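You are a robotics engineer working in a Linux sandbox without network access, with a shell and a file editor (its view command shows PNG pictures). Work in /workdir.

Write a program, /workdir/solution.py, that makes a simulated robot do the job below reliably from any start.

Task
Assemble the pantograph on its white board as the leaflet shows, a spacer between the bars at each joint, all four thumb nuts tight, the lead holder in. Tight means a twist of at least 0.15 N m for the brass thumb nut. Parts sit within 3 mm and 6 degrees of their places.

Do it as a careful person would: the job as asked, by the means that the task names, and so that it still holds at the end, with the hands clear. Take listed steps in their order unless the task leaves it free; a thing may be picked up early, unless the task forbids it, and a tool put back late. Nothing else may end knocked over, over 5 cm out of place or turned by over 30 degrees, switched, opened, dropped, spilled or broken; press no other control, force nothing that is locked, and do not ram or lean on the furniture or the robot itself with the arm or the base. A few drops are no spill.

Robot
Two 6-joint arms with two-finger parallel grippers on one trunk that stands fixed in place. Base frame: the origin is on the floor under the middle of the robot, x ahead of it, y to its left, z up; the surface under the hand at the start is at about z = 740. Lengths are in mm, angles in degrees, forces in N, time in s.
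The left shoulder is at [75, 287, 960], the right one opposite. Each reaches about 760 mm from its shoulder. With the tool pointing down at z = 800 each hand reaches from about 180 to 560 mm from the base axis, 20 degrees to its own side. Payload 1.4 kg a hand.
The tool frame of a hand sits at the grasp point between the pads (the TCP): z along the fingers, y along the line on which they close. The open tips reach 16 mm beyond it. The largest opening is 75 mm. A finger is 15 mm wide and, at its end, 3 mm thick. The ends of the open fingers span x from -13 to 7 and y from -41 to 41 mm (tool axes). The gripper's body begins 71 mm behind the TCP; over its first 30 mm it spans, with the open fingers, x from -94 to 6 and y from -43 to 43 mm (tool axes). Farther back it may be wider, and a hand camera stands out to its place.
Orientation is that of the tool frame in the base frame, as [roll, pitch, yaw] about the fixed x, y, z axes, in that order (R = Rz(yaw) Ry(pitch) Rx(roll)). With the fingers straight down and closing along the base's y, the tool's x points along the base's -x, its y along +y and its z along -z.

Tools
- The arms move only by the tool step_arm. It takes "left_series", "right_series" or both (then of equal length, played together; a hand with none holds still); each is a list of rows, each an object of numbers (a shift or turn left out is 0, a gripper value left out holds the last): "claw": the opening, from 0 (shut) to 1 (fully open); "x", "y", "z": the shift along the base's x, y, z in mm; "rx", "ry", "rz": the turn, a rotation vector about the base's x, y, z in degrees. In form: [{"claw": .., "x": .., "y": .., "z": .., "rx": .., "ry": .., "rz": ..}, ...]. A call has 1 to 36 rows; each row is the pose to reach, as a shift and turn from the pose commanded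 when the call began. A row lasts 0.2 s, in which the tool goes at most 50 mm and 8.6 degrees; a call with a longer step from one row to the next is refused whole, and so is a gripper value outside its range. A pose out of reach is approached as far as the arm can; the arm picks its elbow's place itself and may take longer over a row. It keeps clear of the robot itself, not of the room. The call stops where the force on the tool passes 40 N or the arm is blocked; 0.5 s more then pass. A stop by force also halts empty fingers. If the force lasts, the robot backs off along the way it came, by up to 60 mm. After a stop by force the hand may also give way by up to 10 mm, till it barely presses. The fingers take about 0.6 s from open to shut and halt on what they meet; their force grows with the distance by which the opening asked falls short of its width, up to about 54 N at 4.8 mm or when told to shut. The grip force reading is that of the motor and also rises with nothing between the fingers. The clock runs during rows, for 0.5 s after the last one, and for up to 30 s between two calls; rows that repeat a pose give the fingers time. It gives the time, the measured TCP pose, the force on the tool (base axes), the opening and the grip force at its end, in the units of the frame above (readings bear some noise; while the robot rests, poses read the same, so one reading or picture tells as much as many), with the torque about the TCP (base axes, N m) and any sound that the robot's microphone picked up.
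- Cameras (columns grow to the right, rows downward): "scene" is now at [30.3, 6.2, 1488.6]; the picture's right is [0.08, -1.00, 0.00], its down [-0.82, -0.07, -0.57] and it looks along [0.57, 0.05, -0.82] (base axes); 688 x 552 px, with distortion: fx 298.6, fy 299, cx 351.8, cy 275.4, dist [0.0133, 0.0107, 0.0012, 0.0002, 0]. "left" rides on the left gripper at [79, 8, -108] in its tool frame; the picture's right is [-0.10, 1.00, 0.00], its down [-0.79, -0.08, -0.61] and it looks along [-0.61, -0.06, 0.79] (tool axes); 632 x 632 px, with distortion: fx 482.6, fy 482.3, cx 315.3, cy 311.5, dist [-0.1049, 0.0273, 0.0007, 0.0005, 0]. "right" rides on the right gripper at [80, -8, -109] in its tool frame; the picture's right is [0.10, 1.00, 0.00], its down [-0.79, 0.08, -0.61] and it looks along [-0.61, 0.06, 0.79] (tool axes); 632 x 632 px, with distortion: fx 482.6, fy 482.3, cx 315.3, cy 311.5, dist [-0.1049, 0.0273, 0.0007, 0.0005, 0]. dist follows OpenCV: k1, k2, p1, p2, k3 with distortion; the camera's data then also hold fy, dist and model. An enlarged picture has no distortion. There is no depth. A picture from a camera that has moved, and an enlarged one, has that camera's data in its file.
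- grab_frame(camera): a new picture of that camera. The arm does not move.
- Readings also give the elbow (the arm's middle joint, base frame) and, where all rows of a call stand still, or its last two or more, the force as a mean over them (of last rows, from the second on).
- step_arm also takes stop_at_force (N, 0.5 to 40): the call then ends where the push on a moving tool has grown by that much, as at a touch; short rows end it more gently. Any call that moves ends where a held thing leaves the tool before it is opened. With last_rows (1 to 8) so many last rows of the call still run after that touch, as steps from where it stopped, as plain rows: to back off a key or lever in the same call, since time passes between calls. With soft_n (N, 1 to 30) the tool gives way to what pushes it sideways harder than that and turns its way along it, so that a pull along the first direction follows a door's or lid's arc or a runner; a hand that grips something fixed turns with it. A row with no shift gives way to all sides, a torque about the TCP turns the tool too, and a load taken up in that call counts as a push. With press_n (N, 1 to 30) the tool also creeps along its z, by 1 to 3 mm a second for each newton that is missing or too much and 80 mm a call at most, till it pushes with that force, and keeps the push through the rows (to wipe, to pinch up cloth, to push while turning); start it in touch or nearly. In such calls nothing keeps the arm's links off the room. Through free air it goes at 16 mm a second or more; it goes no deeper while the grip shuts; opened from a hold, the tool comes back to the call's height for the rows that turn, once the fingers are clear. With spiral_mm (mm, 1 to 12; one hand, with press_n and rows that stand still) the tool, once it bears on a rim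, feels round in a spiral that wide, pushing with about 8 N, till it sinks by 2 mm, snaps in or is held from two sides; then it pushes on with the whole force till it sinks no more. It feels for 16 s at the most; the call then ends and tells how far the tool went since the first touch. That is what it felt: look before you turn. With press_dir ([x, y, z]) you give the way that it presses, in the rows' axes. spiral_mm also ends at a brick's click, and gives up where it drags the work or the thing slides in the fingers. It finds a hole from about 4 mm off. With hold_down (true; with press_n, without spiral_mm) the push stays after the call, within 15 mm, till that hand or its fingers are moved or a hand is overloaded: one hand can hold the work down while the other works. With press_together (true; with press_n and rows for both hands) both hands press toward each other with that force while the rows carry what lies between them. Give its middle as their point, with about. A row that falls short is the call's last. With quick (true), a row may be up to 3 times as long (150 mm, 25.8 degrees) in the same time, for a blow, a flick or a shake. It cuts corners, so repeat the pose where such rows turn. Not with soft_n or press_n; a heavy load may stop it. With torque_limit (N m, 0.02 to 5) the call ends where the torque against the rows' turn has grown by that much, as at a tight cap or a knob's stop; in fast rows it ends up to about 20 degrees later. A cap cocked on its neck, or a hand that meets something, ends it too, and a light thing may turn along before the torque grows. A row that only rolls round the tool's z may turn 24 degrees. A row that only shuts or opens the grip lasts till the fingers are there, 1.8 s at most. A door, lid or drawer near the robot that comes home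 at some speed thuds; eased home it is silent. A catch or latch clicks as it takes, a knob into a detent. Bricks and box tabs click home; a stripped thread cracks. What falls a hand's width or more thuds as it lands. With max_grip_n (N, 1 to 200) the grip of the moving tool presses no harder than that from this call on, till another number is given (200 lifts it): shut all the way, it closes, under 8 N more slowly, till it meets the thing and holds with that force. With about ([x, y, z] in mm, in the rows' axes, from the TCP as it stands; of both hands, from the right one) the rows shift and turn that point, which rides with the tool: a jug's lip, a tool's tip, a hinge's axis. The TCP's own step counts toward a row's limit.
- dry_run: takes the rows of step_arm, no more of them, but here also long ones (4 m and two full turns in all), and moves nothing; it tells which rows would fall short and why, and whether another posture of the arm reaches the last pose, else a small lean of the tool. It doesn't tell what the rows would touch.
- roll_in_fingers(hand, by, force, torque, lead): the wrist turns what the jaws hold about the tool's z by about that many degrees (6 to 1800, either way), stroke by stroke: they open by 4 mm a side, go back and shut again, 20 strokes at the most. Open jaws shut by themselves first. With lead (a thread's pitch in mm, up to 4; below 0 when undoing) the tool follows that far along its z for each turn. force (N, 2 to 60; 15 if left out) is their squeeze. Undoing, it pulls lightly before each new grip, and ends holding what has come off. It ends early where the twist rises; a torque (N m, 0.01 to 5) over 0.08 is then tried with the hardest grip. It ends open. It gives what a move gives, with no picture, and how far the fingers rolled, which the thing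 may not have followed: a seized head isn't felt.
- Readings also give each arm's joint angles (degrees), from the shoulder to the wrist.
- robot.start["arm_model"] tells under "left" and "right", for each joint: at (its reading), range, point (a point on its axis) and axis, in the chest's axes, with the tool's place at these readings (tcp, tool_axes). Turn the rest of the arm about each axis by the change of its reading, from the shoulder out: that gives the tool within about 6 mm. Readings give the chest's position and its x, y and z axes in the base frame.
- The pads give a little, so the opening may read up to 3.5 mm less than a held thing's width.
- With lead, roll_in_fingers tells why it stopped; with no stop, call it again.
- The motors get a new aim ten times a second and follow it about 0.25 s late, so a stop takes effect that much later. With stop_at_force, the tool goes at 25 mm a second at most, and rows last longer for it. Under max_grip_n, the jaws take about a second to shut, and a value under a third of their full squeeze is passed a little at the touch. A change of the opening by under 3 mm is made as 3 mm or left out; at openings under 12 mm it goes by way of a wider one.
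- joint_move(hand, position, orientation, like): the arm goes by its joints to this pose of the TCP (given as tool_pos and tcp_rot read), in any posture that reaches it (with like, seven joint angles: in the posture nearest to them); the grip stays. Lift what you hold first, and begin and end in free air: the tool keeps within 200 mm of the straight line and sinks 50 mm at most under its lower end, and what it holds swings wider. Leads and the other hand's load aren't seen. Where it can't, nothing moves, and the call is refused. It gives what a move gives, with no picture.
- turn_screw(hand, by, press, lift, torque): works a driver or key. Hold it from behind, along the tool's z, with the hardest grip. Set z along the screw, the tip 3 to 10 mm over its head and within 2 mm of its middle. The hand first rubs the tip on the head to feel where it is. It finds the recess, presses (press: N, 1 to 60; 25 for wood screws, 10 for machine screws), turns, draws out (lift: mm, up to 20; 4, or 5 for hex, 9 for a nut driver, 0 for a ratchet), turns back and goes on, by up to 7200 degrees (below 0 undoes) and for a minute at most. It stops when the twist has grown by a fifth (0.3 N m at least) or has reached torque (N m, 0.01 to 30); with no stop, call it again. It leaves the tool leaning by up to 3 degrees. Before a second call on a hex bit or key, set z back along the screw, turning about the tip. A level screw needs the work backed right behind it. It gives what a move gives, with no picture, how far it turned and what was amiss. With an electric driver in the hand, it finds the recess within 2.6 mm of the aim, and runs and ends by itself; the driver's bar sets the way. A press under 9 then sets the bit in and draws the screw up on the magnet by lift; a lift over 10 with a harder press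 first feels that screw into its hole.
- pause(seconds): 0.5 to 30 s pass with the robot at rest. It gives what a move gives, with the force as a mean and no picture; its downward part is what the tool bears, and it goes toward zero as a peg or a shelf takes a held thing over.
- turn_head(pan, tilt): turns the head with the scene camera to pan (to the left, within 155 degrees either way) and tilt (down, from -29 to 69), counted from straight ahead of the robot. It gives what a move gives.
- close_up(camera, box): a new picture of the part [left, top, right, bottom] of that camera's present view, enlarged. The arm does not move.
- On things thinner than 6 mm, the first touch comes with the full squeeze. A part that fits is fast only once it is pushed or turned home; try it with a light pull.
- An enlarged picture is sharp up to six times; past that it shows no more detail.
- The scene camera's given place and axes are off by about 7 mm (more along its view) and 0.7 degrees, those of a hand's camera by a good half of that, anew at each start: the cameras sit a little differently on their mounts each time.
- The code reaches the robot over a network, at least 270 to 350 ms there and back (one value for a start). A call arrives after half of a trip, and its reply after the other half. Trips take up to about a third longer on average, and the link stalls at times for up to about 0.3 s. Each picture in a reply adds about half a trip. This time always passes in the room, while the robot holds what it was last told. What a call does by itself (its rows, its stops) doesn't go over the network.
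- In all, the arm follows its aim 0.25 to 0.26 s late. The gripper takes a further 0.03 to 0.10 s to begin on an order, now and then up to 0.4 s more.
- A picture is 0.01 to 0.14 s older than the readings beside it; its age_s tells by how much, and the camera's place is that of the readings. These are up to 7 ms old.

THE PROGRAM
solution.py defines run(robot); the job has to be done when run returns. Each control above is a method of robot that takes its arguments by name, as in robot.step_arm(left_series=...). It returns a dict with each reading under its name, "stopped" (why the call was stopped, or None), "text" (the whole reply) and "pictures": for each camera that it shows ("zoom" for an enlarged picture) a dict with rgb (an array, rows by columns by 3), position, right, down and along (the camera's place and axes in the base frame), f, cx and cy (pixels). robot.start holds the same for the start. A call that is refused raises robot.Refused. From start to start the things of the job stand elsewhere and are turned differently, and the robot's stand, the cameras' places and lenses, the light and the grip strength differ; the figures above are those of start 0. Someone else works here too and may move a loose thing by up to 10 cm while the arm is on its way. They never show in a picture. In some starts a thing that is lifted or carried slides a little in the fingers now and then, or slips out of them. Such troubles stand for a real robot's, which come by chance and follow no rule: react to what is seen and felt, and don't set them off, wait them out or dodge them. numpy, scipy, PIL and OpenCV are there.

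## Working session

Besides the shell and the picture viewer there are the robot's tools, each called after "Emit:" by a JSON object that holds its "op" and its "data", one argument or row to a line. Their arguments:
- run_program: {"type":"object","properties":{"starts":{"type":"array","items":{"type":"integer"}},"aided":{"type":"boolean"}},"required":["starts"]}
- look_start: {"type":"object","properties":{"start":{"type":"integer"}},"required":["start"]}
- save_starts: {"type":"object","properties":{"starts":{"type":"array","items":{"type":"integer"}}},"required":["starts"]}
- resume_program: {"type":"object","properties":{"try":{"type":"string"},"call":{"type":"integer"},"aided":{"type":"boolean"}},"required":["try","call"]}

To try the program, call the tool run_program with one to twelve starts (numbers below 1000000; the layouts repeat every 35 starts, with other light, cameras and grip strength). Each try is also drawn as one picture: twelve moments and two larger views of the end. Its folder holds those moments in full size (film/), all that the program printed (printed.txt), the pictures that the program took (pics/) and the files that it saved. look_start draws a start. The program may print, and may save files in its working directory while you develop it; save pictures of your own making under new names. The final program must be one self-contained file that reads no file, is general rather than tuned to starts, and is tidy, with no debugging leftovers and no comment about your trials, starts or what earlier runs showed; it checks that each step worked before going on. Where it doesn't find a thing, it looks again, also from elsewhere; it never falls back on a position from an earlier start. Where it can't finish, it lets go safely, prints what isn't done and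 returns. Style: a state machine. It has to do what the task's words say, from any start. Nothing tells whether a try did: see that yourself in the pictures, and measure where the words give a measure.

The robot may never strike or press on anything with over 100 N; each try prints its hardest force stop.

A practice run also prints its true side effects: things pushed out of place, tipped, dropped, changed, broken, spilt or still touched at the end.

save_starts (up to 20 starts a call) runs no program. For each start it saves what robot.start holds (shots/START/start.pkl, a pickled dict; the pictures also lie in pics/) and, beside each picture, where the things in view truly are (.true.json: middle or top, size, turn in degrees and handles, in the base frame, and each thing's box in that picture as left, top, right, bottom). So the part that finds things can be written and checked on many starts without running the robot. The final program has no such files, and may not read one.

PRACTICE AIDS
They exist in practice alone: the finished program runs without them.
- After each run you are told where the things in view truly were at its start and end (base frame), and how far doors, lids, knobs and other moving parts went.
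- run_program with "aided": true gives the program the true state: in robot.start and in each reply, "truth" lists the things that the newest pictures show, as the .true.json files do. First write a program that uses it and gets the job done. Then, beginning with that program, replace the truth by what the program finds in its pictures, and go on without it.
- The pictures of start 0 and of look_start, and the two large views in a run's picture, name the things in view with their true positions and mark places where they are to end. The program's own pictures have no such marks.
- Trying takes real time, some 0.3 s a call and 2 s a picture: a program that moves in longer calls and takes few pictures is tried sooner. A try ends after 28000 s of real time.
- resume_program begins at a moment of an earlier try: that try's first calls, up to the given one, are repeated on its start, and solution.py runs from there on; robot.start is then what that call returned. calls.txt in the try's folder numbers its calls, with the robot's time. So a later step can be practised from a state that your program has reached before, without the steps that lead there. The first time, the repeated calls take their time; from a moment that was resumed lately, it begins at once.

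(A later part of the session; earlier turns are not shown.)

```bash
cd /workdir; cat src/sight.py src/planner.py src/arm.py
```

```text
# ---------------------------------------------------------------- close looks from a hand

def refit(view, bodies, frame, covers, *searches):
    """Aligns bodies by searches that grow ever wider, for as long as the fit is poor and they clearly better it.

    A search is the support under which it is made, the expected size of the motion, and its trial motions.
    """
    scale, best = view.scale(frame[:3, 3]), None
    reaches = np.round(np.geomspace(max(1.3 * scale, 6), max(scale / 4, 2), 7)).astype(int)
    for support, sigma, vectors in searches:
        if best is None or best.support < support:
            fit = align([(view, bodies)], frame, sigma, vectors, max(1.5, 0.5 * scale), 3, covers, reaches=reaches)
            log("    search", support, fit.support, fit.vector)  # DEV
            best = fit if best is None or fit.support > 1.3 * best.support else best
    return best


def calibrate(scene, arm):
    """Learns an arm's errors from views of the board and of the mat on its side, in various postures."""
    board, mat = scene.board, scene.mats[RACK if arm.side > 0 else STANDS]
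    postures = ((board, 0, 20, 110, 0, 5), (board, -50, -60, 60, 35, 15), (board, -50, -30, 60, -40, -10),
                (board, -10, 0, 55, 0, 35), (board, 40, 40, 60, -30, 20), (board, 40, 0, 70, 30, 25),
                (board, 20, 60, 70, 70, 0), (board, 20, 60, 70, -70, 0),
                (mat, 30, -120, 90, 0, 15), (mat, -80, 0, 110, 0, -5), (mat, 30, 70, 110, 0, 15))
    arm.samples, steps = [], np.arange(25)
    for plate, x, y, z, yaw, pitch in postures:
        point, rough = apply(plate, [x, y * arm.side, z]), len(arm.samples) < 2
        inward = turn(2, arm.bearing(point)) @ -EX
        trials = pose(tool_rot(arm.bearing(point) + yaw, np.minimum(pitch + 2.5 * steps, 44)), point + 8 * steps[:, None] * inward)
        arm.travel(trials[(arm.margin(trials) > 7).argmax()], scene.skyline(), margin=45.0 if rough else 16.0)
        if arm.mount is arm.told_mount:
            arm.find_mount()
            arm.grip(FULL_OPENING)
        sight_self(scene, arm, scene.assembly() if plate is board else [b for b in scene.bodies() if b.shape is not LEAFLET])
    log(arm.hand, "error", arm.error, scene.greys)  # DEV
    if len(arm.samples) < 6:
        raise Trouble(f"the {arm.hand} camera did not find the board often enough")


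def sight_self(scene, arm, bodies):
    """Adds to an arm's calibration by a view of bodies whose poses are known."""
    view, covers, sigma = arm.look(), scene.bodies(), [9, 9, 9, 5, 5, 5]
    axis = view.camera[:3, 2]
    frame = pose(view.camera[:3, :3], view.eye + axis * min((BOARD_TOP - view.eye[2]) / min(axis[2], -0.1), 300))
    near, far = grid((14, 1), (14, 1), 0, 0, 0, (2, 1)), grid((36, 3), (36, 3), (16, 8), (7, 3.5), (7, 3.5), (6, 3))
    for vectors, blur in ((near, 2.0), (far, 4.0))[not arm.samples:]:
        rough = align([(view, bodies)], frame, sigma, vectors, blur, 5, covers, reaches=(14, 10, 8, 6, 4, 3, 2, 2))
        log("    search", blur, rough.support, rough.vector)  # DEV
        overlay(view, moved(bodies, rough.motion))  # DEV
        if rough.support > 0.62:
            fit = fit_edges([(view, moved(bodies, rough.motion))], pose(p=arm.pose[:3, 3]), sigma, reaches=(2,), covers=covers)
            view.camera = inv(fit.motion @ rough.motion) @ view.camera
            log(arm.hand, "sight", difference(view.camera @ inv(arm.mount), arm.pose), np.sqrt(np.diag(fit.covariance)), fit.support, fit.count)  # DEV
            arm.learn(view.camera @ inv(arm.mount), fit.covariance)
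            return scene.note_grey(arm.hand, view)


def viewpoint(scene, arm, part, tool, skyline, gap):
    """A pose over everything, as near to a tool pose as gives the hand's camera a free view of a part."""
    back, aside, upright = combinations((0, 40, 80), (0, 30, -30, 60, -60), (0, 20)).T
    frame = flat(*tool[:3, 3], heading(tool[:3, 1]) - 90)
    poses, covers = arm.above(twist(frame, stack(-back, aside, 0, 0, upright, 0)) @ tool, skyline, gap), scene.bodies(part)
    views = [replace(arm.lens, camera=T @ arm.mount, covers=[Body(finger_solids(round(gap)), T, 1.0)]) for T in poses]
    shown = np.array([visible_edges(view, [part.body], covers, spacing=0).shape[1] for view in views])
    merits = np.minimum(shown / max(shown.max(), 1), 0.7) - 0.001 * (back + abs(aside)) - 0.003 * upright - (arm.margin(poses) < -2)
    log("  viewpoint", back[merits.argmax()], aside[merits.argmax()], upright[merits.argmax()], shown[0], shown[merits.argmax()], shown.max())  # DEV
    return poses[merits.argmax()]


def sight_loose(scene, arm, part):
    """The pose in which the hand sees a loose part near its known place, or None."""
    kind, lean = part.kind, tilt(part.pose)
    view, step = arm.look(part.centre, kind.span + 30), min(6.0, 120 / kind.span)
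    rocks = 8.0 if np.abs(lean - tilt(kind.level)).min() > 5 else 0.3
    spin, turns = (0.1, 0) if kind.turns > 4 and abs(lean - 90) > 85 else (8, (3 * step, step))
    fit = refit(view, [part.body], pose(p=part.centre), scene.bodies(part),
                (1.0, [6, 6, 1.5, rocks, rocks, spin], grid((10, 1), (10, 1), 0, 0, 0, turns)),
                (0.6, [9, 9, 6, rocks + 1, rocks + 1, spin], grid((18, 1.5), (18, 1.5), (9, 4.5), 0, 0, turns)))
    log("loose", kind.name, fit.vector, fit.support, fit.count, versus(fit.motion @ part.pose, kind))  # DEV
    overlay(view, moved([part.body], fit.motion), scene.bodies(part))  # DEV
    return fit.motion @ part.pose if fit.support > 0.55 else None


def sight_load(arm, kind):
    """Measures how the part lies between the fingers: much as before, unless it has clearly slid. Tells whether it has."""
    view, step = arm.look(apply(arm.carried.pose, kind.centre), kind.span + 20), min(4.0, 240 / kind.span)
    askew = (6 * step, 1.5 * step)
    fit = refit(view, [arm.carried], arm.pose @ pose(p=PADS), (),
                (1.0, [1.2, 0.5, 1.2, 0.4, 0.5, 0.4], grid((2, 1), 0, (2, 1), 0, 0, 0)),
                (0.75, [4, 1, 4, 3, 10, 3], grid((9, 1), 0, (9, 1), 0, (5 * step, step), 0)),
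                (0.5, [4, 2, 4, 10, 20, 10], grid((6, 1.5), (1.5, 1.5), (6, 1.5), askew, (40, 10), askew)))
    log("load", kind.name, fit.vector, fit.support, fit.count, versus(fit.motion @ arm.carried.pose, kind))  # DEV
    overlay(view, moved([arm.carried], fit.motion))  # DEV
    if fit.support < 0.4:
        raise Trouble(f"the {kind.name} is not to be seen between the fingers")
    arm.load.pose = inv(arm.pose) @ fit.motion @ arm.carried.pose
    return norm(fit.vector) > 2.5


def sight_board(scene, arm):
    """The pose in which the hand sees the board. The scene follows if the board has shifted."""
    view, covers = arm.look(), scene.bodies() + ([arm.carried] if arm.load else [])
    fit = refit(view, scene.assembly(), pose(p=stack(*arm.pose[:2, 3], BOARD_TOP)), covers,
                (1.0, [4, 4, 0.8, 0.15, 0.15, 1.5], grid((8, 1), (8, 1), 0, 0, 0, (2, 0.5))),
                (0.6, [8, 8, 3, 1, 1, 3], grid((16, 1), (16, 1), (3, 3), 0, 0, (4, 1))))
    log("board", fit.vector, fit.support, fit.count)  # DEV
    overlay(view, moved(scene.assembly(), fit.motion), covers)  # DEV
    if fit.support < 0.45:
        raise Trouble("the board is not where it was")
    seen = fit.motion @ scene.board
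    scene.move_board(seen)
    return seen


def sight_mounted(scene, arm, part):
    """The pose in which the hand sees a part at or above its seat, or None."""
    view, covers = arm.look(part.centre + 4 * EZ, part.kind.span + 30), scene.bodies(part)
    above = grid((1, 1), (1, 1), (9, 1), 0, (6, 1) if part.kind.long else 0, 0) + [0, 0, 7, 0, 0, 0]
    fit = refit(view, [part.body], part.pose, covers,
                (1.0, [1.2, 1.2, 0.7, 0.7, 0.7, 1], grid((2, 1), (2, 1), 0, 0, 0, 0)), (0.75, [1, 1, 8, 3, 4, 2], above))
    log("mounted", part.kind.name, fit.vector, fit.support, fit.count, versus(fit.motion @ part.pose, part.kind))  # DEV
    overlay(view, moved([part.body], fit.motion), covers)  # DEV
    return fit.motion @ part.pose if fit.support > 0.45 else None
# ---------------------------------------------------------------- planning

STROKE_STEP = 4.0


def effort(arm, tools, widths, relief, lift=40.0, slack=0.0):
    """How awkward each tool pose is for an arm that opens and shuts on a width there; infinite where it can't.

    The arm has to reach the pose and a lift above it. The fingertips may lie a slack too deep,
    and the other margins shrink with it.
    """
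    lean, roll = 180 - tilt(tools), np.abs(tools[..., 2, 1])
    cost = 0.7 * (lean / 45) ** 2 + ((lean - 44).clip(0) / 10) ** 2 + (roll / 0.3) ** 2
    widths = np.broadcast_to(widths, lean.shape)
    able = (lean < 58) & (roll < 0.62 + 0.06 * slack) & (norm(tools[..., :3, 3] - ARM_BASE[arm.hand]) < 750)
    for height in (0.0, lift):
        margin = arm.margin(raised(tools[able], height))
        cost[able] += (0.5 if height else 3.0) * np.exp(-margin.clip(0) / 7)
        able[able] = margin > (0 if height else 3) - slack / 3
    for width in np.unique(widths[able]):
        wrist, body, tips = gripper_points(width + PLAY)
        both = np.r_[tips[0], gripper_points(width)[2][0]]
        for (points, reach), least, give in (((both, 1), 0.0, slack), (body, 2.5, slack / 3), (wrist, 5.0, slack / 3)):
            chosen = able & (widths == width)
            room = relief.clearance(tools[chosen], points, reach) - least
            cost[chosen] += 1.5 * np.exp(-room.clip(-1) / 3) if least else -0.8 * room.clip(-slack, 0)
            able[chosen] = room > -give
        chosen = able & (widths == width)
        cost[chosen] += 1.5 * (relief.clearance(tools[chosen], both, 4) < -slack)
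    return np.where(able, cost, np.inf)


def resting_places(scene, part, count):
    """Up to that many poses in which a part lies level and safe, spread evenly over the free surfaces."""
    kind, mats = part.kind, np.array([T[:2, 3] for T in scene.mats.values()])
    low = np.array([scene.front + 25, mats[:, 1].min() - 120, 0, 0])
    high = np.array([scene.leaflet[0, 3] - 30, mats[:, 1].max() + 120, 360, len(kind.rests)])
    x, y, yaw, rest = (low + (high - low) * Halton(4, scramble=False).random(12 * count)).T
    R = turn(2, yaw) @ kind.rests[rest.astype(int)]
    poses, skin = pose(R, stack(x, y, 0) - R @ kind.centre), kind.shape.skin[::3]
    ground, others = scene.ground(), Relief([other.body for other in scene.known(part)], 0.0)
    poses = raised(poses, -ground.clearance(poses, skin, 5))
    points, base = apply(poses, skin), apply(poses, kind.centre + grid(*((half, half / 3) for half in np.minimum(kind.reach, 30) + 4)))
    level = points[..., 2].min(1)
    safe = (ground.height(base).min(1) > level - 0.2) & (level < BOARD_TOP + 0.1) & (points[..., 0].min(1) > scene.front + 12)
    return poses[safe & (others.clearance(poses, skin, 10) > 0)][:count]


class Route:
    """The cheapest way to take a part to its goal, if need be by laying it down to change the grasp or the arm.

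    A daring route may begin with the fingers askew or against what the part lies on. Each failure
    with the part shuffles the costs of its grasps a little more, so that other ones get tried.
    """

    RELAY, GOOD = 4.0, 10.0

    def __init__(self, scene, arms, part, goal, daring):
        self.scene, self.arms, self.part, self.goal = scene, arms, part, goal
        self.skews, self.slack = ((0, 8, -8, 16, -16, 24, -24), 3.0) if daring else ((0,), 0.0)
        self.relief, self.grasps = scene.relief(part), part.kind.grasps
        self.places, self.onward, self.searches = np.zeros((0, 4, 4)), np.zeros(0), [250, 1000, 3000]
        whims = np.random.default_rng(part.failures).uniform(0, 0.4 * min(part.failures, 4), (len(arms), len(self.grasps)))
        self.extra = whims + [grasp.cost / 2 for grasp in self.grasps]
        self.holding = 1.5 * self.efforts(self.seats()).min(0)

    def seats(self):
        """The poses in which the part may be let go at its goal."""
        turns = self.part.kind.turns
        return self.scene.board @ self.goal.seat @ flat(0, 0, self.goal.drop, np.arange(turns) * 360 / turns)

    def efforts(self, poses, skew=0.0, slack=0.0):
        """The effort by pose of the part, arm and grasp."""
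        tools, widths = np.array([grasp.tool for grasp in self.grasps]), [grasp.width for grasp in self.grasps]
        table = []
        for chunk in np.array_split(poses, len(poses) // 40 + 1):
            placed = skewed(chunk[:, None] @ tools, skew) if skew else chunk[:, None] @ tools
            table.append(np.stack([effort(arm, placed, widths, self.relief, slack=slack) for arm in self.arms], 1))
        return np.concatenate(table) + self.extra + (skew / 16) ** 2

    def widen(self):
        """Takes more resting places into account."""
        self.places = resting_places(self.scene, self.part, self.searches.pop(0))
        table = self.efforts(self.places, slack=self.slack)
        for _ in range(3):
            self.onward = self.RELAY + (table + self.holding).min((1, 2))
            self.holding = np.minimum(self.holding, (table + self.onward[:, None, None]).min(0, initial=np.inf))

    def pick(self, search=True):
        """The cost of the way from where the part lies, and the arm and the grasp to begin it with."""
        here = np.concatenate([self.efforts(self.part.pose[None], skew, self.slack) for skew in self.skews])
        while search and self.searches and np.isfinite(here).any():
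            if (here + self.holding).min() < here.min() + self.GOOD * (4 - len(self.searches)):
                break
            self.widen()
        k, a, g = np.unravel_index((here + self.holding).argmin(), here.shape)
        return here[k, a, g] + self.holding[a, g], self.arms[a], replace(self.grasps[g], skew=self.skews[k])

    def allows(self, arm, tool, width):
        """Whether a grasp is still fair once the part's pose is known better."""
        return np.isfinite(effort(arm, tool[None], width, self.relief, slack=self.slack + 2.0)[0])

    def place(self, arm, width):
        """The pose to take the part to as the arm holds it, and whether that is its goal."""
        while True:
            seats, tool = self.seats(), inv(arm.load.pose)
            costs = np.r_[1.5 * effort(arm, seats @ tool, width, self.relief, slack=1.5),
                          effort(arm, self.places @ tool, width, self.relief, slack=3.0) + self.onward]
            if np.isfinite(costs).any():
                return np.r_[seats, self.places][costs.argmin()], costs.argmin() < len(seats)
            if not self.searches:
                raise Trouble("there is no place for the part as it is held")
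            self.widen()


def plan_strokes(scene, arms, nut, busy):
    """The arm and the tool poses, clockwise round a nut at steps of STROKE_STEP, that turn it soonest and most easily."""
    seated, relief, best = scene.board @ nut.goal.seat, scene.relief(nut), (0, None, None)
    for arm, grasp in itertools.product(arms, grasps(NUT_WIDTH, NUT.centre, [0], floor=3.0)):
        tools = flat(*seated[:3, 3], arm.bearing(seated[:3, 3]) + np.arange(120, -121, -STROKE_STEP)) @ grasp.tool
        costs, paces = effort(arm, tools, grasp.width, relief, lift=8.0), arm.paces(tools)
        for first, last in itertools.combinations(np.flatnonzero(np.isfinite(costs) & (arm.margin(tools) > 5)), 2):
            rows = paces[first:last].sum()
            merit = (last - first) / (1.3 * rows + 22) * (1.2 if arm is busy else 1.0) / (3 + costs[first:last + 1].max())
            if merit > best[0] and last - first > 5 and rows < MOST_ROWS - 5:
                best = merit, arm, inv(seated) @ tools[first:last + 1]
    if best[1] is None:
        raise Trouble("neither arm can turn the nut")
    return best[1:]
# ---------------------------------------------------------------- the arms

# How an arm differs from its readings: its base's pose, its joints' zeros, their sag under load, its tool's pose.
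ERROR_MEAN = np.r_[0, 0, 0, 0, -1.4, 0, np.zeros(6), 0, 0.04, 0.1, 0.2, 0.2, 0, np.zeros(6)]
ERROR_SIGMA = np.r_[9, 9, 5, 0.7, 0.7, 1, 1, 1.5, 1.5, 3, 3, 4, 1e-3, 0.04, 0.1, 0.3, 0.4, 1e-3, 1, 1, 1, 0.4, 0.4, 0.4]
REPEATABILITY = np.diag([0.8, 0.8, 0.45, 0.14, 0.14, 0.14]) ** 2
ROW_TIME, MOST_ROWS, JOINT_SPEEDS = 0.2, 36, np.array([20.0, 14.0, 20.0, 20.0, 40.0, 40.0])
HEADROOM = 15.0


def eased(path, durations):
    """Rows along a path whose steps take at least those numbers of rows, easing in and out."""
    steps, marks = difference(path[1:], path[:-1]), np.r_[0, np.cumsum(durations + 1e-6)]
    count = math.ceil(marks[-1]) + (2 if marks[-1] > 2 else 0)
    pace = np.minimum(np.minimum(np.arange(1, count + 1), np.arange(count, 0, -1)), 3)
    places = np.interp(marks[-1] * np.cumsum(pace) / pace.sum(), marks, np.arange(len(marks)))
    index = np.minimum(places.astype(int), len(steps) - 1)
    return displaced(path[index], steps[index] * (places - index)[:, None])


class Dropped(Trouble):
    """The part is no longer between the fingers."""


class Arm:
    """One arm. All poses given to it and by it are true ones; it learns how they differ from its readings."""

    def __init__(self, robot, hand):
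        self.robot, self.hand, self.side = robot, hand, SIDE[hand]
        self.note(robot.start)
        self.aim, self.lens = self.read, View.of(robot.start["pictures"][hand])
        self.told_mount = self.mount = inv(self.read) @ self.lens.camera
        self.error, self.samples, self.load, self.parked = ERROR_MEAN, [], None, False

    # Its model.

    def ends(self, error):
        return twist(pose(p=ARM_BASE[self.hand]), error[:6]), twist(pose(), error[18:])

    def actual(self, q, error):
        base, tool = self.ends(error)
        return base @ forward(self.hand, q + error[6:12] + error[12:18] * gravity_loads(self.hand, q)) @ tool

    def joints(self, T):
        base, tool = self.ends(self.error)
        q = bent = inverse(self.hand, inv(base) @ T @ inv(tool)) - self.error[6:12]
        for _ in range(2):
            q = bent - self.error[12:18] * gravity_loads(self.hand, q)
        return q

    def margin(self, T):
        """The least that it has to spare at a pose, in degrees of a joint or millimetres of reach."""
        q = self.joints(T)
        return np.minimum(np.minimum(q - JOINT_LOW, JOINT_HIGH - q).min(-1), stretch(JOINT_LOW[2]) - stretch(q[..., 2]))

    def bearing(self, point):
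        return heading(point - ARM_BASE[self.hand])

    @property
    def pose(self):
        return self.actual(inverse(self.hand, self.read), self.error)

    @property
    def target(self):
        return self.actual(inverse(self.hand, self.aim), self.error)

    @property
    def carried(self):
        return Body(self.load.shape, self.pose @ self.load.pose)

    def learn(self, measured, covariance):
        """Adds a measurement of its present pose to the calibration and solves that anew."""
        self.samples.append((inverse(self.hand, self.read), measured, np.linalg.cholesky(np.linalg.inv(covariance + REPEATABILITY))))
        q, true, weights = map(np.array, zip(*self.samples))
        prior = np.diag(ERROR_SIGMA ** -2.0)
        for _ in range(3):
            trials = np.array([self.actual(q, self.error + nudge) for nudge in np.r_[0.01 * np.eye(len(prior)), prior[:1] * 0]])
            misses = np.einsum("kni,nij->knj", difference(true, trials), weights)
            misses = (misses / np.sqrt(1 + (len(q) > 4) * norm(misses[-1])[:, None] ** 2 / 30)).reshape(len(misses), -1)
            J = (misses[-1] - misses[:-1]).T / 0.01
            self.error = self.error + np.linalg.solve(J.T @ J + prior, J.T @ misses[-1] - prior @ (self.error - ERROR_MEAN))

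    # Its motions.

    def note(self, reply):
        roll, pitch, yaw = reply[self.hand + "_tcp_rot"]
        self.read = pose(turn(2, yaw) @ turn(1, pitch) @ turn(0, roll), reply[self.hand + "_tool_pos"])
        self.gap = reply[self.hand + "_finger_gap"]

    def play(self, poses, gap=None, **options):
        """Runs poses as rows, with one opening or one for each. Returns whether a torque limit ended them."""
        reads = forward(self.hand, feasible(self.joints(np.array(poses))))
        claws = [{} if g is None else {"claw": min(g / FULL_OPENING, 1.0)} for g in np.broadcast_to(gap, len(reads))]
        pending, longest = list(zip(reads, claws)), np.array([45.0, 8.3]) * (3 if options.get("quick") else 1)
        self.parked = False
        while pending:
            rows, last = [], self.aim
            while pending and len(rows) < MOST_ROWS:
                change, claw = difference(pending[0][0], last), pending[0][1]
                count = math.ceil(max(norm(change.reshape(2, 3)) / longest))
                last = displaced(last, change / count) if count > 1 else pending.pop(0)[0]
                rows.append(dict(zip(("x", "y", "z", "rx", "ry", "rz"), difference(last, self.aim).tolist()), **claw))
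            reply = self.robot.step_arm(**{self.hand + "_series": rows}, **options)
            self.note(reply)
            stopped = reply["stopped"]
            self.aim = self.read if stopped or "out of reach" in reply["text"] else last
            if stopped and "torque" in stopped:
                return True
            if stopped and "left the tool" in stopped:
                self.load = None
                raise Dropped("the part slipped out of the fingers")
            if stopped:
                raise Trouble(f"the {self.hand} arm was stopped: {stopped}")
        return False

    def follow(self, path, speed, gap=None):
        """Goes along a path at up to that many millimetres a second."""
        shifts, turns = norm(difference(path[1:], path[:-1]).reshape(-1, 2, 3)).T
        self.play([*eased(path, np.max([shifts / (ROW_TIME * speed), turns / 7.0, self.paces(path) / 2], 0)), path[-1]], gap)

    def paces(self, path):
        """How many rows each step of a path takes if no joint is to turn faster than it can follow closely."""
        by_joints = (np.abs(np.diff(self.joints(path), axis=0)) / (ROW_TIME * JOINT_SPEEDS)).max(1)
        return np.maximum(by_joints, norm(difference(path[1:], path[:-1])[:, 3:]) / 8.0)

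    def move(self, T, speed=70.0):
        self.follow(displaced(self.target, np.linspace(np.zeros(6), difference(T, self.target), 9)), speed)

    def lift(self, height, speed=70.0):
        self.move(raised(self.target, height), speed)

    def grip(self, gap):
        self.play([self.target], gap)

    def relax(self):
        """Takes back a downward push, so that the hand does not drop when it lets go."""
        self.lift(max(self.pose[2, 3] - self.target[2, 3], 0.0))

    def settle(self, T, tolerance):
        """Goes to a pose and corrects its aim till it is within a tolerance of it."""
        self.move(T)
        for _ in range(3):
            miss = difference(self.pose, T)
            if norm(miss[:2]) < tolerance and -2.0 < miss[2] < 1.2:
                break
            log("   settle", miss)  # DEV
            self.play([displaced(self.target, -0.7 * np.clip(miss, -3, 3))] * 2)

    def approach(self, T):
        """Comes to a pose from above and from its left, so that friction and backlash always act alike."""
        above = raised(T, max(self.target[2, 3] - T[2, 3], 3.5))
        beside = shifted(above, turn(2, self.bearing(T[:3, 3])) @ EY * 4.0)
        descent = np.array([above, T])
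        self.play([beside, beside, above, *eased(descent, (above - T)[2:3, 3] / 12.0), T])

    def above(self, poses, relief, gap, margin=HEADROOM):
        """The poses, raised as far as it takes for the gripper and its load to clear the relief by a margin."""
        points = [points for points, _ in gripper_points(round(max(self.gap, gap or 0)))]
        points += [apply(self.load.pose, self.load.shape.skin)] if self.load else []
        return raised(poses, np.maximum(margin - relief.clearance(poses, np.concatenate(points), 20), 0))

    def travel(self, T, relief, gap=None, margin=HEADROOM):
        """Goes by its joints to a pose or above it, and higher on the way, where it follows its aim less closely."""
        path = self.actual(np.linspace(self.joints(self.target), feasible(self.joints(T)), 50), self.error)
        path[:, 2, 3] = np.linspace(path[0, 2, 3], path[-1, 2, 3], 50)
        way = np.r_[0, np.cumsum(norm(difference(path[1:], path[:-1]) * [1, 1, 0, 2, 2, 2]))]
        margins = margin + np.minimum(0.4 * np.minimum(way, way[-1] - way), 20)
        for _ in range(2):
            heights = self.above(path, relief, gap, margins)[:, 2, 3]
            path[:, 2, 3] = np.minimum(np.maximum.accumulate(heights), np.maximum.accumulate(heights[::-1])[::-1])
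            path = self.actual(feasible(self.joints(path)), self.error)
        self.follow(np.r_[self.target[None], path], 150.0, gap)

    def park(self, relief):
        """Goes out to its own side, clear of the other arm and of the head's view."""
        if not self.parked:
            self.travel(pose(tool_rot(62 * self.side, 10), [180, 525 * self.side, 975]), relief)
            self.parked = True

    # Its camera.

    def look(self, point=None, span=None):
        """A picture from the hand's camera, enlarged to a span round a point if one is given."""
        self.lens.camera = self.pose @ self.mount
        view = take_picture(self.robot, self.hand, self.lens, point, span)
        self.read = view.camera @ inv(self.told_mount)
        view.camera, view.covers = self.pose @ self.mount, [Body(finger_solids(round(self.gap)), self.pose, 1.0)]
        return view

    def find_mount(self):
        """Measures where the camera sits from its view of the fingertips at two openings."""
        shots = []
        for gap in (FULL_OPENING, 20.0):
            self.play([self.target] * 4, gap)
            view = self.look(apply(self.pose, [5, 0, 3]), gap + 50)
            view.camera, view.covers = self.told_mount, ()
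            shots.append((view, [Body(finger_outline(self.gap), pose())]))
        fit = align(shots, pose(self.told_mount[:3, :3], [FINGER_NEAR, 0, 10]), [5, 5, 5, 0.4, 0.4, 0.4],
                    grid((9, 0.5), (9, 0.5), (9, 2.25), 0, 0, 0), 2.5)
        log(self.hand, "mount", fit.vector, fit.support, fit.count)  # DEV
        for k, (view, bodies) in enumerate(shots):  # DEV
            overlay(view, moved(bodies, fit.motion), name=f"mount{k}")  # DEV
        if fit.support < 0.5:
            raise Trouble(f"the {self.hand} fingertips are not to be seen")
        self.mount = inv(fit.motion) @ self.told_mount
```

```bash
cd /workdir; cat src/scene.py src/parts.py
```

```text
# ---------------------------------------------------------------- the scene

class Trouble(Exception):
    """A step did not work out; the program looks at the scene anew."""


@dataclass(eq=False)
class Part:
    """A part at its last known pose (None if that is unknown); once mounted at a goal, it rides with the board."""
    kind: Kind
    pose: np.ndarray = None
    goal: Goal = None
    failures: int = 0
    turned: float = 0.0
    tight: bool = False

    @property
    def body(self):
        return Body(self.kind.shape, self.pose, floor=BOARD_TOP if self.goal else -np.inf)

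    @property
    def centre(self):
        return apply(self.pose, self.kind.centre)

    def fits(self, seen):
        """Whether a pose in which it is seen is as good as its own."""
        miss = apply(seen, self.kind.ends) - apply(self.pose, self.kind.ends)
        return norm(miss[:, :2]).max() < 3.5 and np.abs(miss[:, 2]).max() < 3.0 and tilt(seen) < 6


class Scene:
    """What is known of the things on the table."""

    FOUND, SURE = 0.55, 0.66

    def __init__(self, robot):
        self.robot, self.parts = robot, [Part(goal.kind) for goal in GOALS]
        self.board, self.mats, self.leaflet, self.front = None, {}, None, 0.0
        self.correction, self.greys, self.doubted = pose(), {}, []

    def fixtures(self):
        if self.board is None:
            return []
        return [Body(BOARD, self.board), Body(LEAFLET, self.leaflet), *(Body(shape, T) for shape, T in self.mats.items())]

    def known(self, without=None):
        return [part for part in self.parts if part.pose is not None and part is not without]

    def bodies(self, without=None):
        """All that is known and may hide something."""
        return self.fixtures() + [part.body for part in self.known(without)]

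    def assembly(self):
        return [Body(BOARD, self.board)] + [part.body for part in self.parts if part.goal]

    def ground(self, things=(), level=TABLE):
        plates = [Body(SLAB, self.board), *(Body(MAT, T) for T in self.mats.values())] if self.mats else []
        return Relief([PLATFORM, *plates, *self.fixtures(), *things], level)

    def relief(self, without=None):
        return self.ground([part.body for part in self.known(without)])

    def skyline(self):
        """The relief to travel over: nowhere lower than a part that may stand there unknown."""
        return self.ground([part.body for part in self.known()], MAT_TOP + 42 if self.mats else 900.0)

    def loose(self, kind):
        return [part for part in self.parts if part.kind is kind and not part.goal]

    def missing(self):
        return [part for part in self.parts if part.pose is None]

    def move_board(self, seen):
        for part in self.parts:
            if part.goal:
                part.pose = levelled(seen) @ inv(self.board) @ part.pose
        self.board = levelled(seen)

    # Looking from the head.

    def overview(self, lens=None, point=None, span=None):
        view = take_picture(self.robot, "scene", lens, point, span)
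        view.camera = self.correction @ view.camera
        return view

    def find_board(self, wide):
        """Finds the board. At first its known height and level also correct the pose of the head's camera."""
        first = self.board is None
        guess, reach = (flat(500, 90, BOARD_TOP), 234) if first else (self.board, 120)
        fit = align([(wide, [Body(BOARD, guess)])], guess, [300, 300, 10 if first else 0.1, 0.01, 0.01, 30],
                    grid((reach, 6), (reach, 6), 0, 0, 0, (21, 3)), 1.5, 6, reaches=(4, 3, 2, 2))
        guess = fit.motion @ guess
        close = self.overview(wide, guess[:3, 3], 400)
        mounted = [] if first else moved(self.assembly()[1:], guess @ inv(self.board))
        fit = align([(close, [Body(BOARD, guess), *mounted])], guess, [9, 9, 9, 1, 1, 2] if first else [9, 9, 0.1, 0.01, 0.01, 2],
                    grid((6, 2), (6, 2), 0, 0, 0, (2, 1)))
        log("board", fit.support, fit.count, fit.vector)  # DEV
        if fit.support < 0.4:
            raise Trouble("the board is not to be seen")
        seen = fit.motion @ guess
        if first:
            self.correction = levelled(seen) @ inv(seen)
            wide.camera = self.correction @ wide.camera
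        return levelled(seen)

    def find_mat(self, wide, board, fittings, side):
        """The pose of the mat on one side of the board, and an enlarged view of that side."""
        guess = flat(board[0, 3], board[1, 3] + 305 * side, MAT_TOP)
        bodies = [Body(MAT, guess), Body(fittings, guess)]
        for yaw in (6, 36):
            rough = align([(wide, bodies)], guess, [300, 300, 0.1, 0.01, 0.01, 20],
                          grid((160, 5), (150, 5), 0, 0, 0, (yaw, 3)), 1.2, 4, reaches=(4, 3, 2, 2)).motion
            close = self.overview(wide, (rough @ guess)[:3, 3], 560)
            fit = align([(close, moved(bodies, rough))], rough @ guess, [5, 5, 0.1, 0.01, 0.01, 2], grid((6, 2), (6, 2), 0, 0, 0, (2, 1)))
            log("mat", fit.support, fit.count, fit.vector)  # DEV
            if fit.support > 0.4:
                return fit.motion @ rough @ guess, close
        raise Trouble("a mat is not to be seen")

    def find_leaflet(self, wide, mats):
        x, y, _ = np.mean([T[:3, 3] for T in mats.values()], 0)
        guess = flat(x + 185, y, TABLE)
        fit = align([(wide, [Body(LEAFLET, guess)])], guess, [50, 90, 1, 0.01, 1, 3],
                    grid((60, 4), (140, 4), 0, 0, 0, 0), 1.2, 3, reaches=(4, 3, 2, 2))
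        return fit.motion @ guess if fit.support > 0.6 else guess

    def find_front(self, wide, mats):
        """Where the table begins: the nearest line before the mats that still has the colour beside them."""
        xs = min(T[0, 3] for T in mats.values()) - 168 - np.arange(0, 150, 2.0)
        ys = np.linspace(*(T[1, 3] for T in mats.values()), 40)
        level = np.log(sample(wide.rgb, wide.project(stack(xs[:, None], ys, TABLE))) + 8.0)
        tint = np.median(level - level.mean(-1, keepdims=True), 1)
        return xs[np.argmax(np.append(norm(tint - tint[0])[1:], 1.0) > 0.06)]

    def survey(self):
        """Finds the fixtures and all loose parts that the head's camera shows."""
        wide = self.overview()
        board = self.find_board(wide)
        (rack, left), (stands, right) = self.find_mat(wide, board, RACK, 1), self.find_mat(wide, board, STANDS, -1)
        mats = {RACK: rack, STANDS: stands}
        self.move_board(board)
        self.mats, self.leaflet, self.front = mats, self.find_leaflet(wide, mats), self.find_front(wide, mats)
        views = [left, self.overview(wide, stack((rack[0, 3] + stands[0, 3]) / 2, board[1, 3], MAT_TOP), 560), right]
        self.note_grey("scene", right)
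        for part in self.parts:
            is_bare = part.goal in STEPS[0] and not hidden(part.centre[None], part.centre + 100 * EZ, self.bodies(part))[0]
            if is_bare and self.merit(views, part) < self.FOUND - 0.1:
                part.goal = None
        for kind in KINDS:
            parts = [part for part in self.loose(kind) if part.pose is None or self.merit(views, part) < self.SURE]
            earlier = [part.pose for part in parts if part.pose is not None]
            for part in parts:
                part.pose = None
            self.discover(views, "scene", kind)
            for T in earlier:
                free = [part for part in parts if part.pose is None]
                if free and not self.overlaps(kind, T):
                    free[0].pose = T
        for view in [wide] + views:  # DEV
            overlay(view, self.bodies(), name=f"s{id(view) % 97}")  # DEV

    def note_grey(self, camera, view):
        """Learns the mats' grey in a camera from a view that shows enough of them."""
        points = np.concatenate([apply(T, grid((140, 10), (120, 10), 0)) for T in self.mats.values()])
        points = points[view.shows(points)]
        points = points[~hidden(points, view.eye, [*self.bodies(), *view.covers])]
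        if len(points) > 100:
            self.greys[camera] = np.percentile(sample(view.rgb, view.project(points)), 65, axis=0)

    # Finding parts.

    def merit(self, views, part):
        """How well the head's views show a part where it is thought to be."""
        matchers = (Matcher(view, self.greys["scene"], part.kind, part.centre, 1.8, self.bodies(part))
                    for view in views if view.shows(part.centre))
        merit = max((matcher.best(part.pose, grid((4, 1), (4, 1)))[0] for matcher in matchers), default=0.0)  # DEV
        log("  merit", part.kind.name, bool(part.goal), merit)  # DEV
        return merit  # DEV
        return max((matcher.best(part.pose, grid((4, 1), (4, 1)))[0] for matcher in matchers), default=0.0)

    def discover(self, views, camera, kind):
        """Looks for the parts of a kind whose place is unknown."""
        wanted = [part for part in self.loose(kind) if part.pose is None]
        if not wanted or camera not in self.greys:
            return
        grey, relief, found = self.greys[camera], self.relief(), []
        if kind is HOLDER:
            home = self.mats[STANDS] @ HOLDER_IN_STAND
            found = [Matcher(view, grey, kind, apply(home, kind.centre), 1.8, self.bodies()).best(home, grid((4, 1), (4, 1)))
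                     for view in views]
        proposals = sorted((p for view in views for p in self.proposals(view, grey, kind)), key=lambda p: -p[0])
        tried = []
        for _, view, point in proposals:
            enough = sum(merit > self.SURE for merit, _ in found) >= len(wanted)
            if enough or len(tried) > len(wanted) + 5:
                break
            if all(norm(point - other) > 14 for other in tried):
                tried.append(point)
                found.append(self.recognise(view, grey, kind, point, relief))
        for merit, T in sorted(found, key=lambda f: -f[0]):
            if T is not None:  # DEV
                log("  seen", kind.name, merit, apply(T, kind.centre), tilt(T), heading(T[:3, 2 if tilt(T) > 10 else 0]), self.overlaps(kind, T))  # DEV
            is_likely = merit > self.FOUND and not self.doubts(kind, T) if camera == "scene" else merit > self.SURE
            if wanted and is_likely and not self.overlaps(kind, T):
                wanted.pop().pose = T

    def doubts(self, kind, T):
        """Whether a hand has looked in vain for such a part in that pose."""
        return any(body.shape is kind.shape and norm((body.pose - T)[:3, 3]) < 6 and abs(tilt(body.pose) - tilt(T)) < 12
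                   for body in self.doubted)

    def overlaps(self, kind, T):
        """Whether a part at that pose would lie within something that is known."""
        points = apply(T, kind.centre + 0.8 * (kind.core - kind.centre))
        inside = [solid.depth(apply(inv(body.pose), points)) < 1.0 for body in self.bodies() for solid in body.shape.solids]
        twins = [part for part in self.parts if part.kind is kind and part.pose is not None]
        return np.any(inside, 0).mean() > 0.5 or any(norm(part.centre - apply(T, kind.centre)) < 14 for part in twins)

    def proposals(self, view, grey, kind):
        """Points where a patch of the kind's colour and size, or a round rim of its size, stands out."""
        ys = [T[1, 3] for T in self.mats.values()]
        plane = stack(np.arange(self.front - 10, self.leaflet[0, 3] + 90, 2.0)[:, None],
                      np.arange(min(ys) - 260, max(ys) + 230, 2.0), 752.0)
        alike = [part.body for part in self.parts if part.kind is kind and part.pose is not None]
        alike += self.fixtures() if kind is BLACK else [Body(LEAFLET, self.leaflet)]
        shown = view.shows(plane, 12)
        shown[shown] = ~hidden(plane[shown], view.eye, [Body(b.shape, b.pose, 1.5) for b in [*alike, *view.covers]])
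        rgb = sample(cv2.GaussianBlur(view.rgb, (0, 0), 0.7), view.project(plane))
        likeness, (length, width) = kind.likeness(rgb, grey) * shown, kind.size[:2]
        offsets = stack(*np.ogrid[-length / 2 - 14:length / 2 + 15:2, -length / 2 - 14:length / 2 + 15:2])
        response = np.zeros(shown.shape, np.float32)
        for yaw in range(0, 180, 4 if length > width else 180):
            outside = (np.abs(offsets @ turn(2, yaw)[:2, :2]) - [length / 2, width / 2]).max(-1)
            inner, outer = outside < 0, (outside > 5) & (outside < 12)
            response = np.maximum(response, cv2.filter2D(likeness, -1, inner / inner.sum() - outer / outer.sum()))
        if kind is SPACER:
            products, rim = gradient_products(np.log(rgb.astype(np.float32) + 40), 0.6), turn(2, np.arange(0, 360, 15))[:, :2, 0]
            rims = [np.roll(edge_strength(products, way[::-1]), np.round(-5 * way).astype(int), (0, 1)) for way in rim]
            response = np.maximum(response, 1.5 * np.mean(rims, 0) * shown)
        peaks = (response == cv2.dilate(response, np.ones((9, 9)))) & (response > 0.15)
        return [(value, view, point) for value, point in zip(response[peaks], plane[peaks])]

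    def recognise(self, view, grey, kind, point, relief):
        """The merit and the pose of the best match near a point, in any attitude in which the kind may rest."""
        covers, results = self.bodies(), []
        middle = apply(settled(kind, pose(kind.level[:1], point - kind.level[0] @ kind.centre), view.eye, relief, 3.0)[0], kind.centre)
        rough, exact = (Matcher(view, grey, kind, middle, scale, covers) for scale in (1.3, np.clip(view.scale(point), 1.8, 3.5)))
        for R, sigma, doubt in ((kind.level, [6, 6, 0.5, 0.5, 0.5, 8], 0.0), (kind.leaning, [6, 6, 1, 8, 8, 8], 0.025)):
            if len(R) == 0 or any(merit > 0.82 for merit, _ in results):
                break
            poses = settled(kind, pose(R, point - R @ kind.centre), view.eye, relief, 3.0)
            for _, T in sorted((rough.best(T, grid((12, 1.5), (12, 1.5))) for T in poses), key=lambda trial: -trial[0])[:4]:
                for reaches in ((5, 4, 3), (3, 2, 2)):
                    T = settled(kind, T[None], view.eye, relief, 0.5)[0]
                    T = fit_edges([(exact.view, [Body(kind.shape, T)])], pose(p=apply(T, kind.centre)), sigma,
                                  reaches=reaches, covers=covers).motion @ T
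                results.append((exact.best(T)[0] - doubt, T))
        return max(results, key=lambda result: result[0] - 0.075 * (tilt(result[1]) > 10))


def levelled(board):
    return flat(*board[:2, 3], BOARD_TOP, heading(board[:3, 0]))


def settled(kind, poses, eye, relief, step):
    """Slides each pose along its line of sight to the lowest place at which the part is clear of the relief."""
    rays = apply(poses, kind.centre) - eye
    lifts = TABLE - apply(poses, kind.shape.skin)[..., 2].min(1) + np.arange(0, 60, step)[:, None]
    trials = shifted(poses, lifts[..., None] * rays / rays[:, 2:])
    free = relief.clearance(trials, kind.shape.skin[::math.ceil(step)]) > -0.4
    return trials[free.argmax(0), np.arange(len(poses))]


class Matcher:
    """Rates poses of a part in a cropped view: edges where it has them, its colour within and not around."""

    def __init__(self, whole, grey, kind, point, scale, covers):
        self.view = view = whole.crop(point, kind.span + 30, scale)
        self.kind = kind
        steps = (np.arange(view.size[0]) - view.centre[0]) / view.focal[0]
        rays = apply(pose(view.camera[:3, :3]), stack(steps[None], steps[:, None], 1.0).reshape(-1, 3))
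        points = view.eye + rays * (norm(point - view.eye) - kind.size[1] / 2)
        clear = (view.shows(points, 0) & ~hidden(points, view.eye, [*covers, *view.covers])).reshape(view.size)
        self.layers = np.dstack([gradient_products(view.tone, 1.1), clear]).astype(np.float32)
        self.likeness = np.where(clear, kind.likeness(view.rgb, grey), 0.4).astype(np.float32)

    def best(self, T, offsets=np.zeros((1, 2))):
        """The best merit under shifts by some pixels, and the pose so shifted."""
        view, offsets = self.view, offsets[:, None]
        points, tangents, outward = visible_edges(view, [Body(self.kind.shape, T)], spacing=max(3.5, self.kind.span / 25))
        if len(points) < 10:
            return 0.0, T
        pixels, normals = edge_normals(view, points, tangents)
        layers = sample(self.layers, pixels + offsets)
        edges = (edge_strength(layers[..., :3], normals) * layers[..., 3]).sum(1) / (layers[..., 3].sum(1) + 12)
        rim = (points + 2.5 * outward)[norm(outward) > 0.5]
        within, around = (sample(self.likeness, view.project(p) + offsets).sum(1) / max(len(p), 1)
                          for p in (apply(T, self.kind.core), rim))
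        merits = edges + 0.35 * (within - around)
        centre = apply(T, self.kind.centre)
        ray = view.camera[:3, :3] @ stack(*(view.project(centre) + offsets[merits.argmax(), 0] - view.centre) / view.focal, 1.0)
        return merits.max(), shifted(T, view.eye + ray * (centre - view.eye)[2] / ray[2] - centre)
# ---------------------------------------------------------------- the kit

TABLE, MAT_TOP, BOARD_TOP = 740.0, 749.0, 756.0
SPOTS = {"anchor": (-83, 122), "tracer": (-83, 0), "pencil": (-83, -122), "left": (7, 61), "right": (7, -61), "top": (97, 0)}
POCKETS = ("tracer", "pencil", "left", "right", "top")
LINK = math.dist(SPOTS["left"], SPOTS["top"])
POCKET_DEPTH, STUD_TIP, SLEEVE_TIP = 6.0, 41.0, 35.0


def board_shape():
    """The board's edges, its pockets and its anchor pin; the origin is in the middle of its top."""
    shape = Shape().box([-125, -148, -16], [125, 148, 0], foot=False)
    shape.solids = []
    for spot, out in itertools.product(POCKETS, (EX, EY, -EX, -EY)):
        centre, along = stack(*SPOTS[spot], 0), np.cross(EZ, out)
        shape.line(centre + out * 11.4 - along * 10, centre + out * 11.4 + along * 10)
        for depth, half in ((1.0, 8.0), (POCKET_DEPTH, 5.5)):
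            middle = centre + out * 10.4 - EZ * depth
            shape.line(middle - along * half, middle + along * half, EZ, -out, mode=CONCAVE)
    at = SPOTS["anchor"]
    shape.ring(14, 2, at=at).ring(9, 12, at=at).rod(9, 5, 12, at).rod(3, 14, 28, at).ring(2, 30, at=at)
    return shape.drum(14, 0, 2, at).drum(9, 2, 12, at).drum(3, 12, 30, at)


def slab_shape():
    """The bulk of the board, with a slight rise on each pocket so that nothing is laid there."""
    shape = Shape().block([-125, -148, -16], [125, 148, 0])
    for x, y in map(SPOTS.get, POCKETS):
        shape.block([x - 12, y - 12, -1], [x + 12, y + 12, 0.3])
    return shape


def mat_shape():
    return Shape().box([-150, -130, -9], [150, 130, 0], foot=False)


def rack_shape():
    return Shape().box([-44, -116, 0], [-36, 116, 12], foot=False).box([36, -116, 0], [44, 116, 12], foot=False)


def stands_shape():
    """The holder's stand and the spacers' pedestals on the mat of small parts."""
    shape = Shape().box([102.5, -35, 0], [132.5, -5, 41], foot=False)
    for y in (90, 35, -20, -75):
        shape.drum(6.5, 0, 8, (-25, y))
    return shape


def leaflet_shape():
    """The leaflet, leaning back from its lower edge at the origin."""
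    corners = np.array([[0, -210, 8], [0, 210, 8], [150, 210, 268], [150, -210, 268]])
    shape = Shape().hull(np.r_[corners, corners * [1, 1, 0]])
    for a, b in zip(corners, np.roll(corners, 1, 0)):
        shape.line(a, b, -EX)
    return shape


def pivot_shape():
    shape = Shape().box([-10, -10, 0], [10, 10, 18], 0.9).ring(3, 18, mode=CONCAVE)
    return shape.rod(3, 19, 45.5).ring(2, 47).drum(3, 18, 47)


def socket_shape():
    shape = Shape().box([-10, -10, 0], [10, 10, 28], 0.3).ring(7, 28, mode=CONCAVE)
    return shape.rod(7, 28.5, 39).ring(6, 41).drum(7, 28, 41)


def spacer_shape():
    shape = Shape().ring(10, 4).ring(10, 0, up=-1).ring(3.3, 4, out=0).ring(3.3, 0, up=-1, out=0)
    return shape.rod(10, 0.5, 3.5).drum(10, 0, 4)


def nut_shape():
    shape = Shape().ring(12.3, 13).ring(12.3, 4, up=-1).ring(3.3, 13, out=0).ring(3.3, 0, up=-1, out=0)
    return shape.ring(7, 0, up=-1, out=0).rod(12.3, 4.5, 12.5).drum(12.3, 4, 13).drum(7, 0, 4)


def bar_shape(half, eyelets):
    """A bar along x; an eyelet is its place and its inner and outer radius."""
    shape = Shape().box([-half, -11, 0], [half, 11, 6], 0.3)
    for x, inner, outer in eyelets:
        shape.ring(inner, 6, out=0, at=(x, 0)).ring(outer, 6, out=0, at=(x, 0))
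    return shape


def holder_shape():
    shape = Shape().rod(4, 8, 37).rod(6, 39, 97).ring(6, 38, up=-1).ring(6, 62, up=0).ring(4.2, 100)
    return shape.drum(1, 0, 6).drum(4, 6, 38).drum(6, 38, 100)


BOARD, SLAB, MAT, RACK, STANDS, LEAFLET = (
    board_shape(), slab_shape(), mat_shape(), rack_shape(), stands_shape(), leaflet_shape())
PLATFORM = Body(Shape().block([-100, -425, TABLE], [172, 425, 900]), pose())
HOLDER_IN_STAND = flat(117.5, -20, 4)
```

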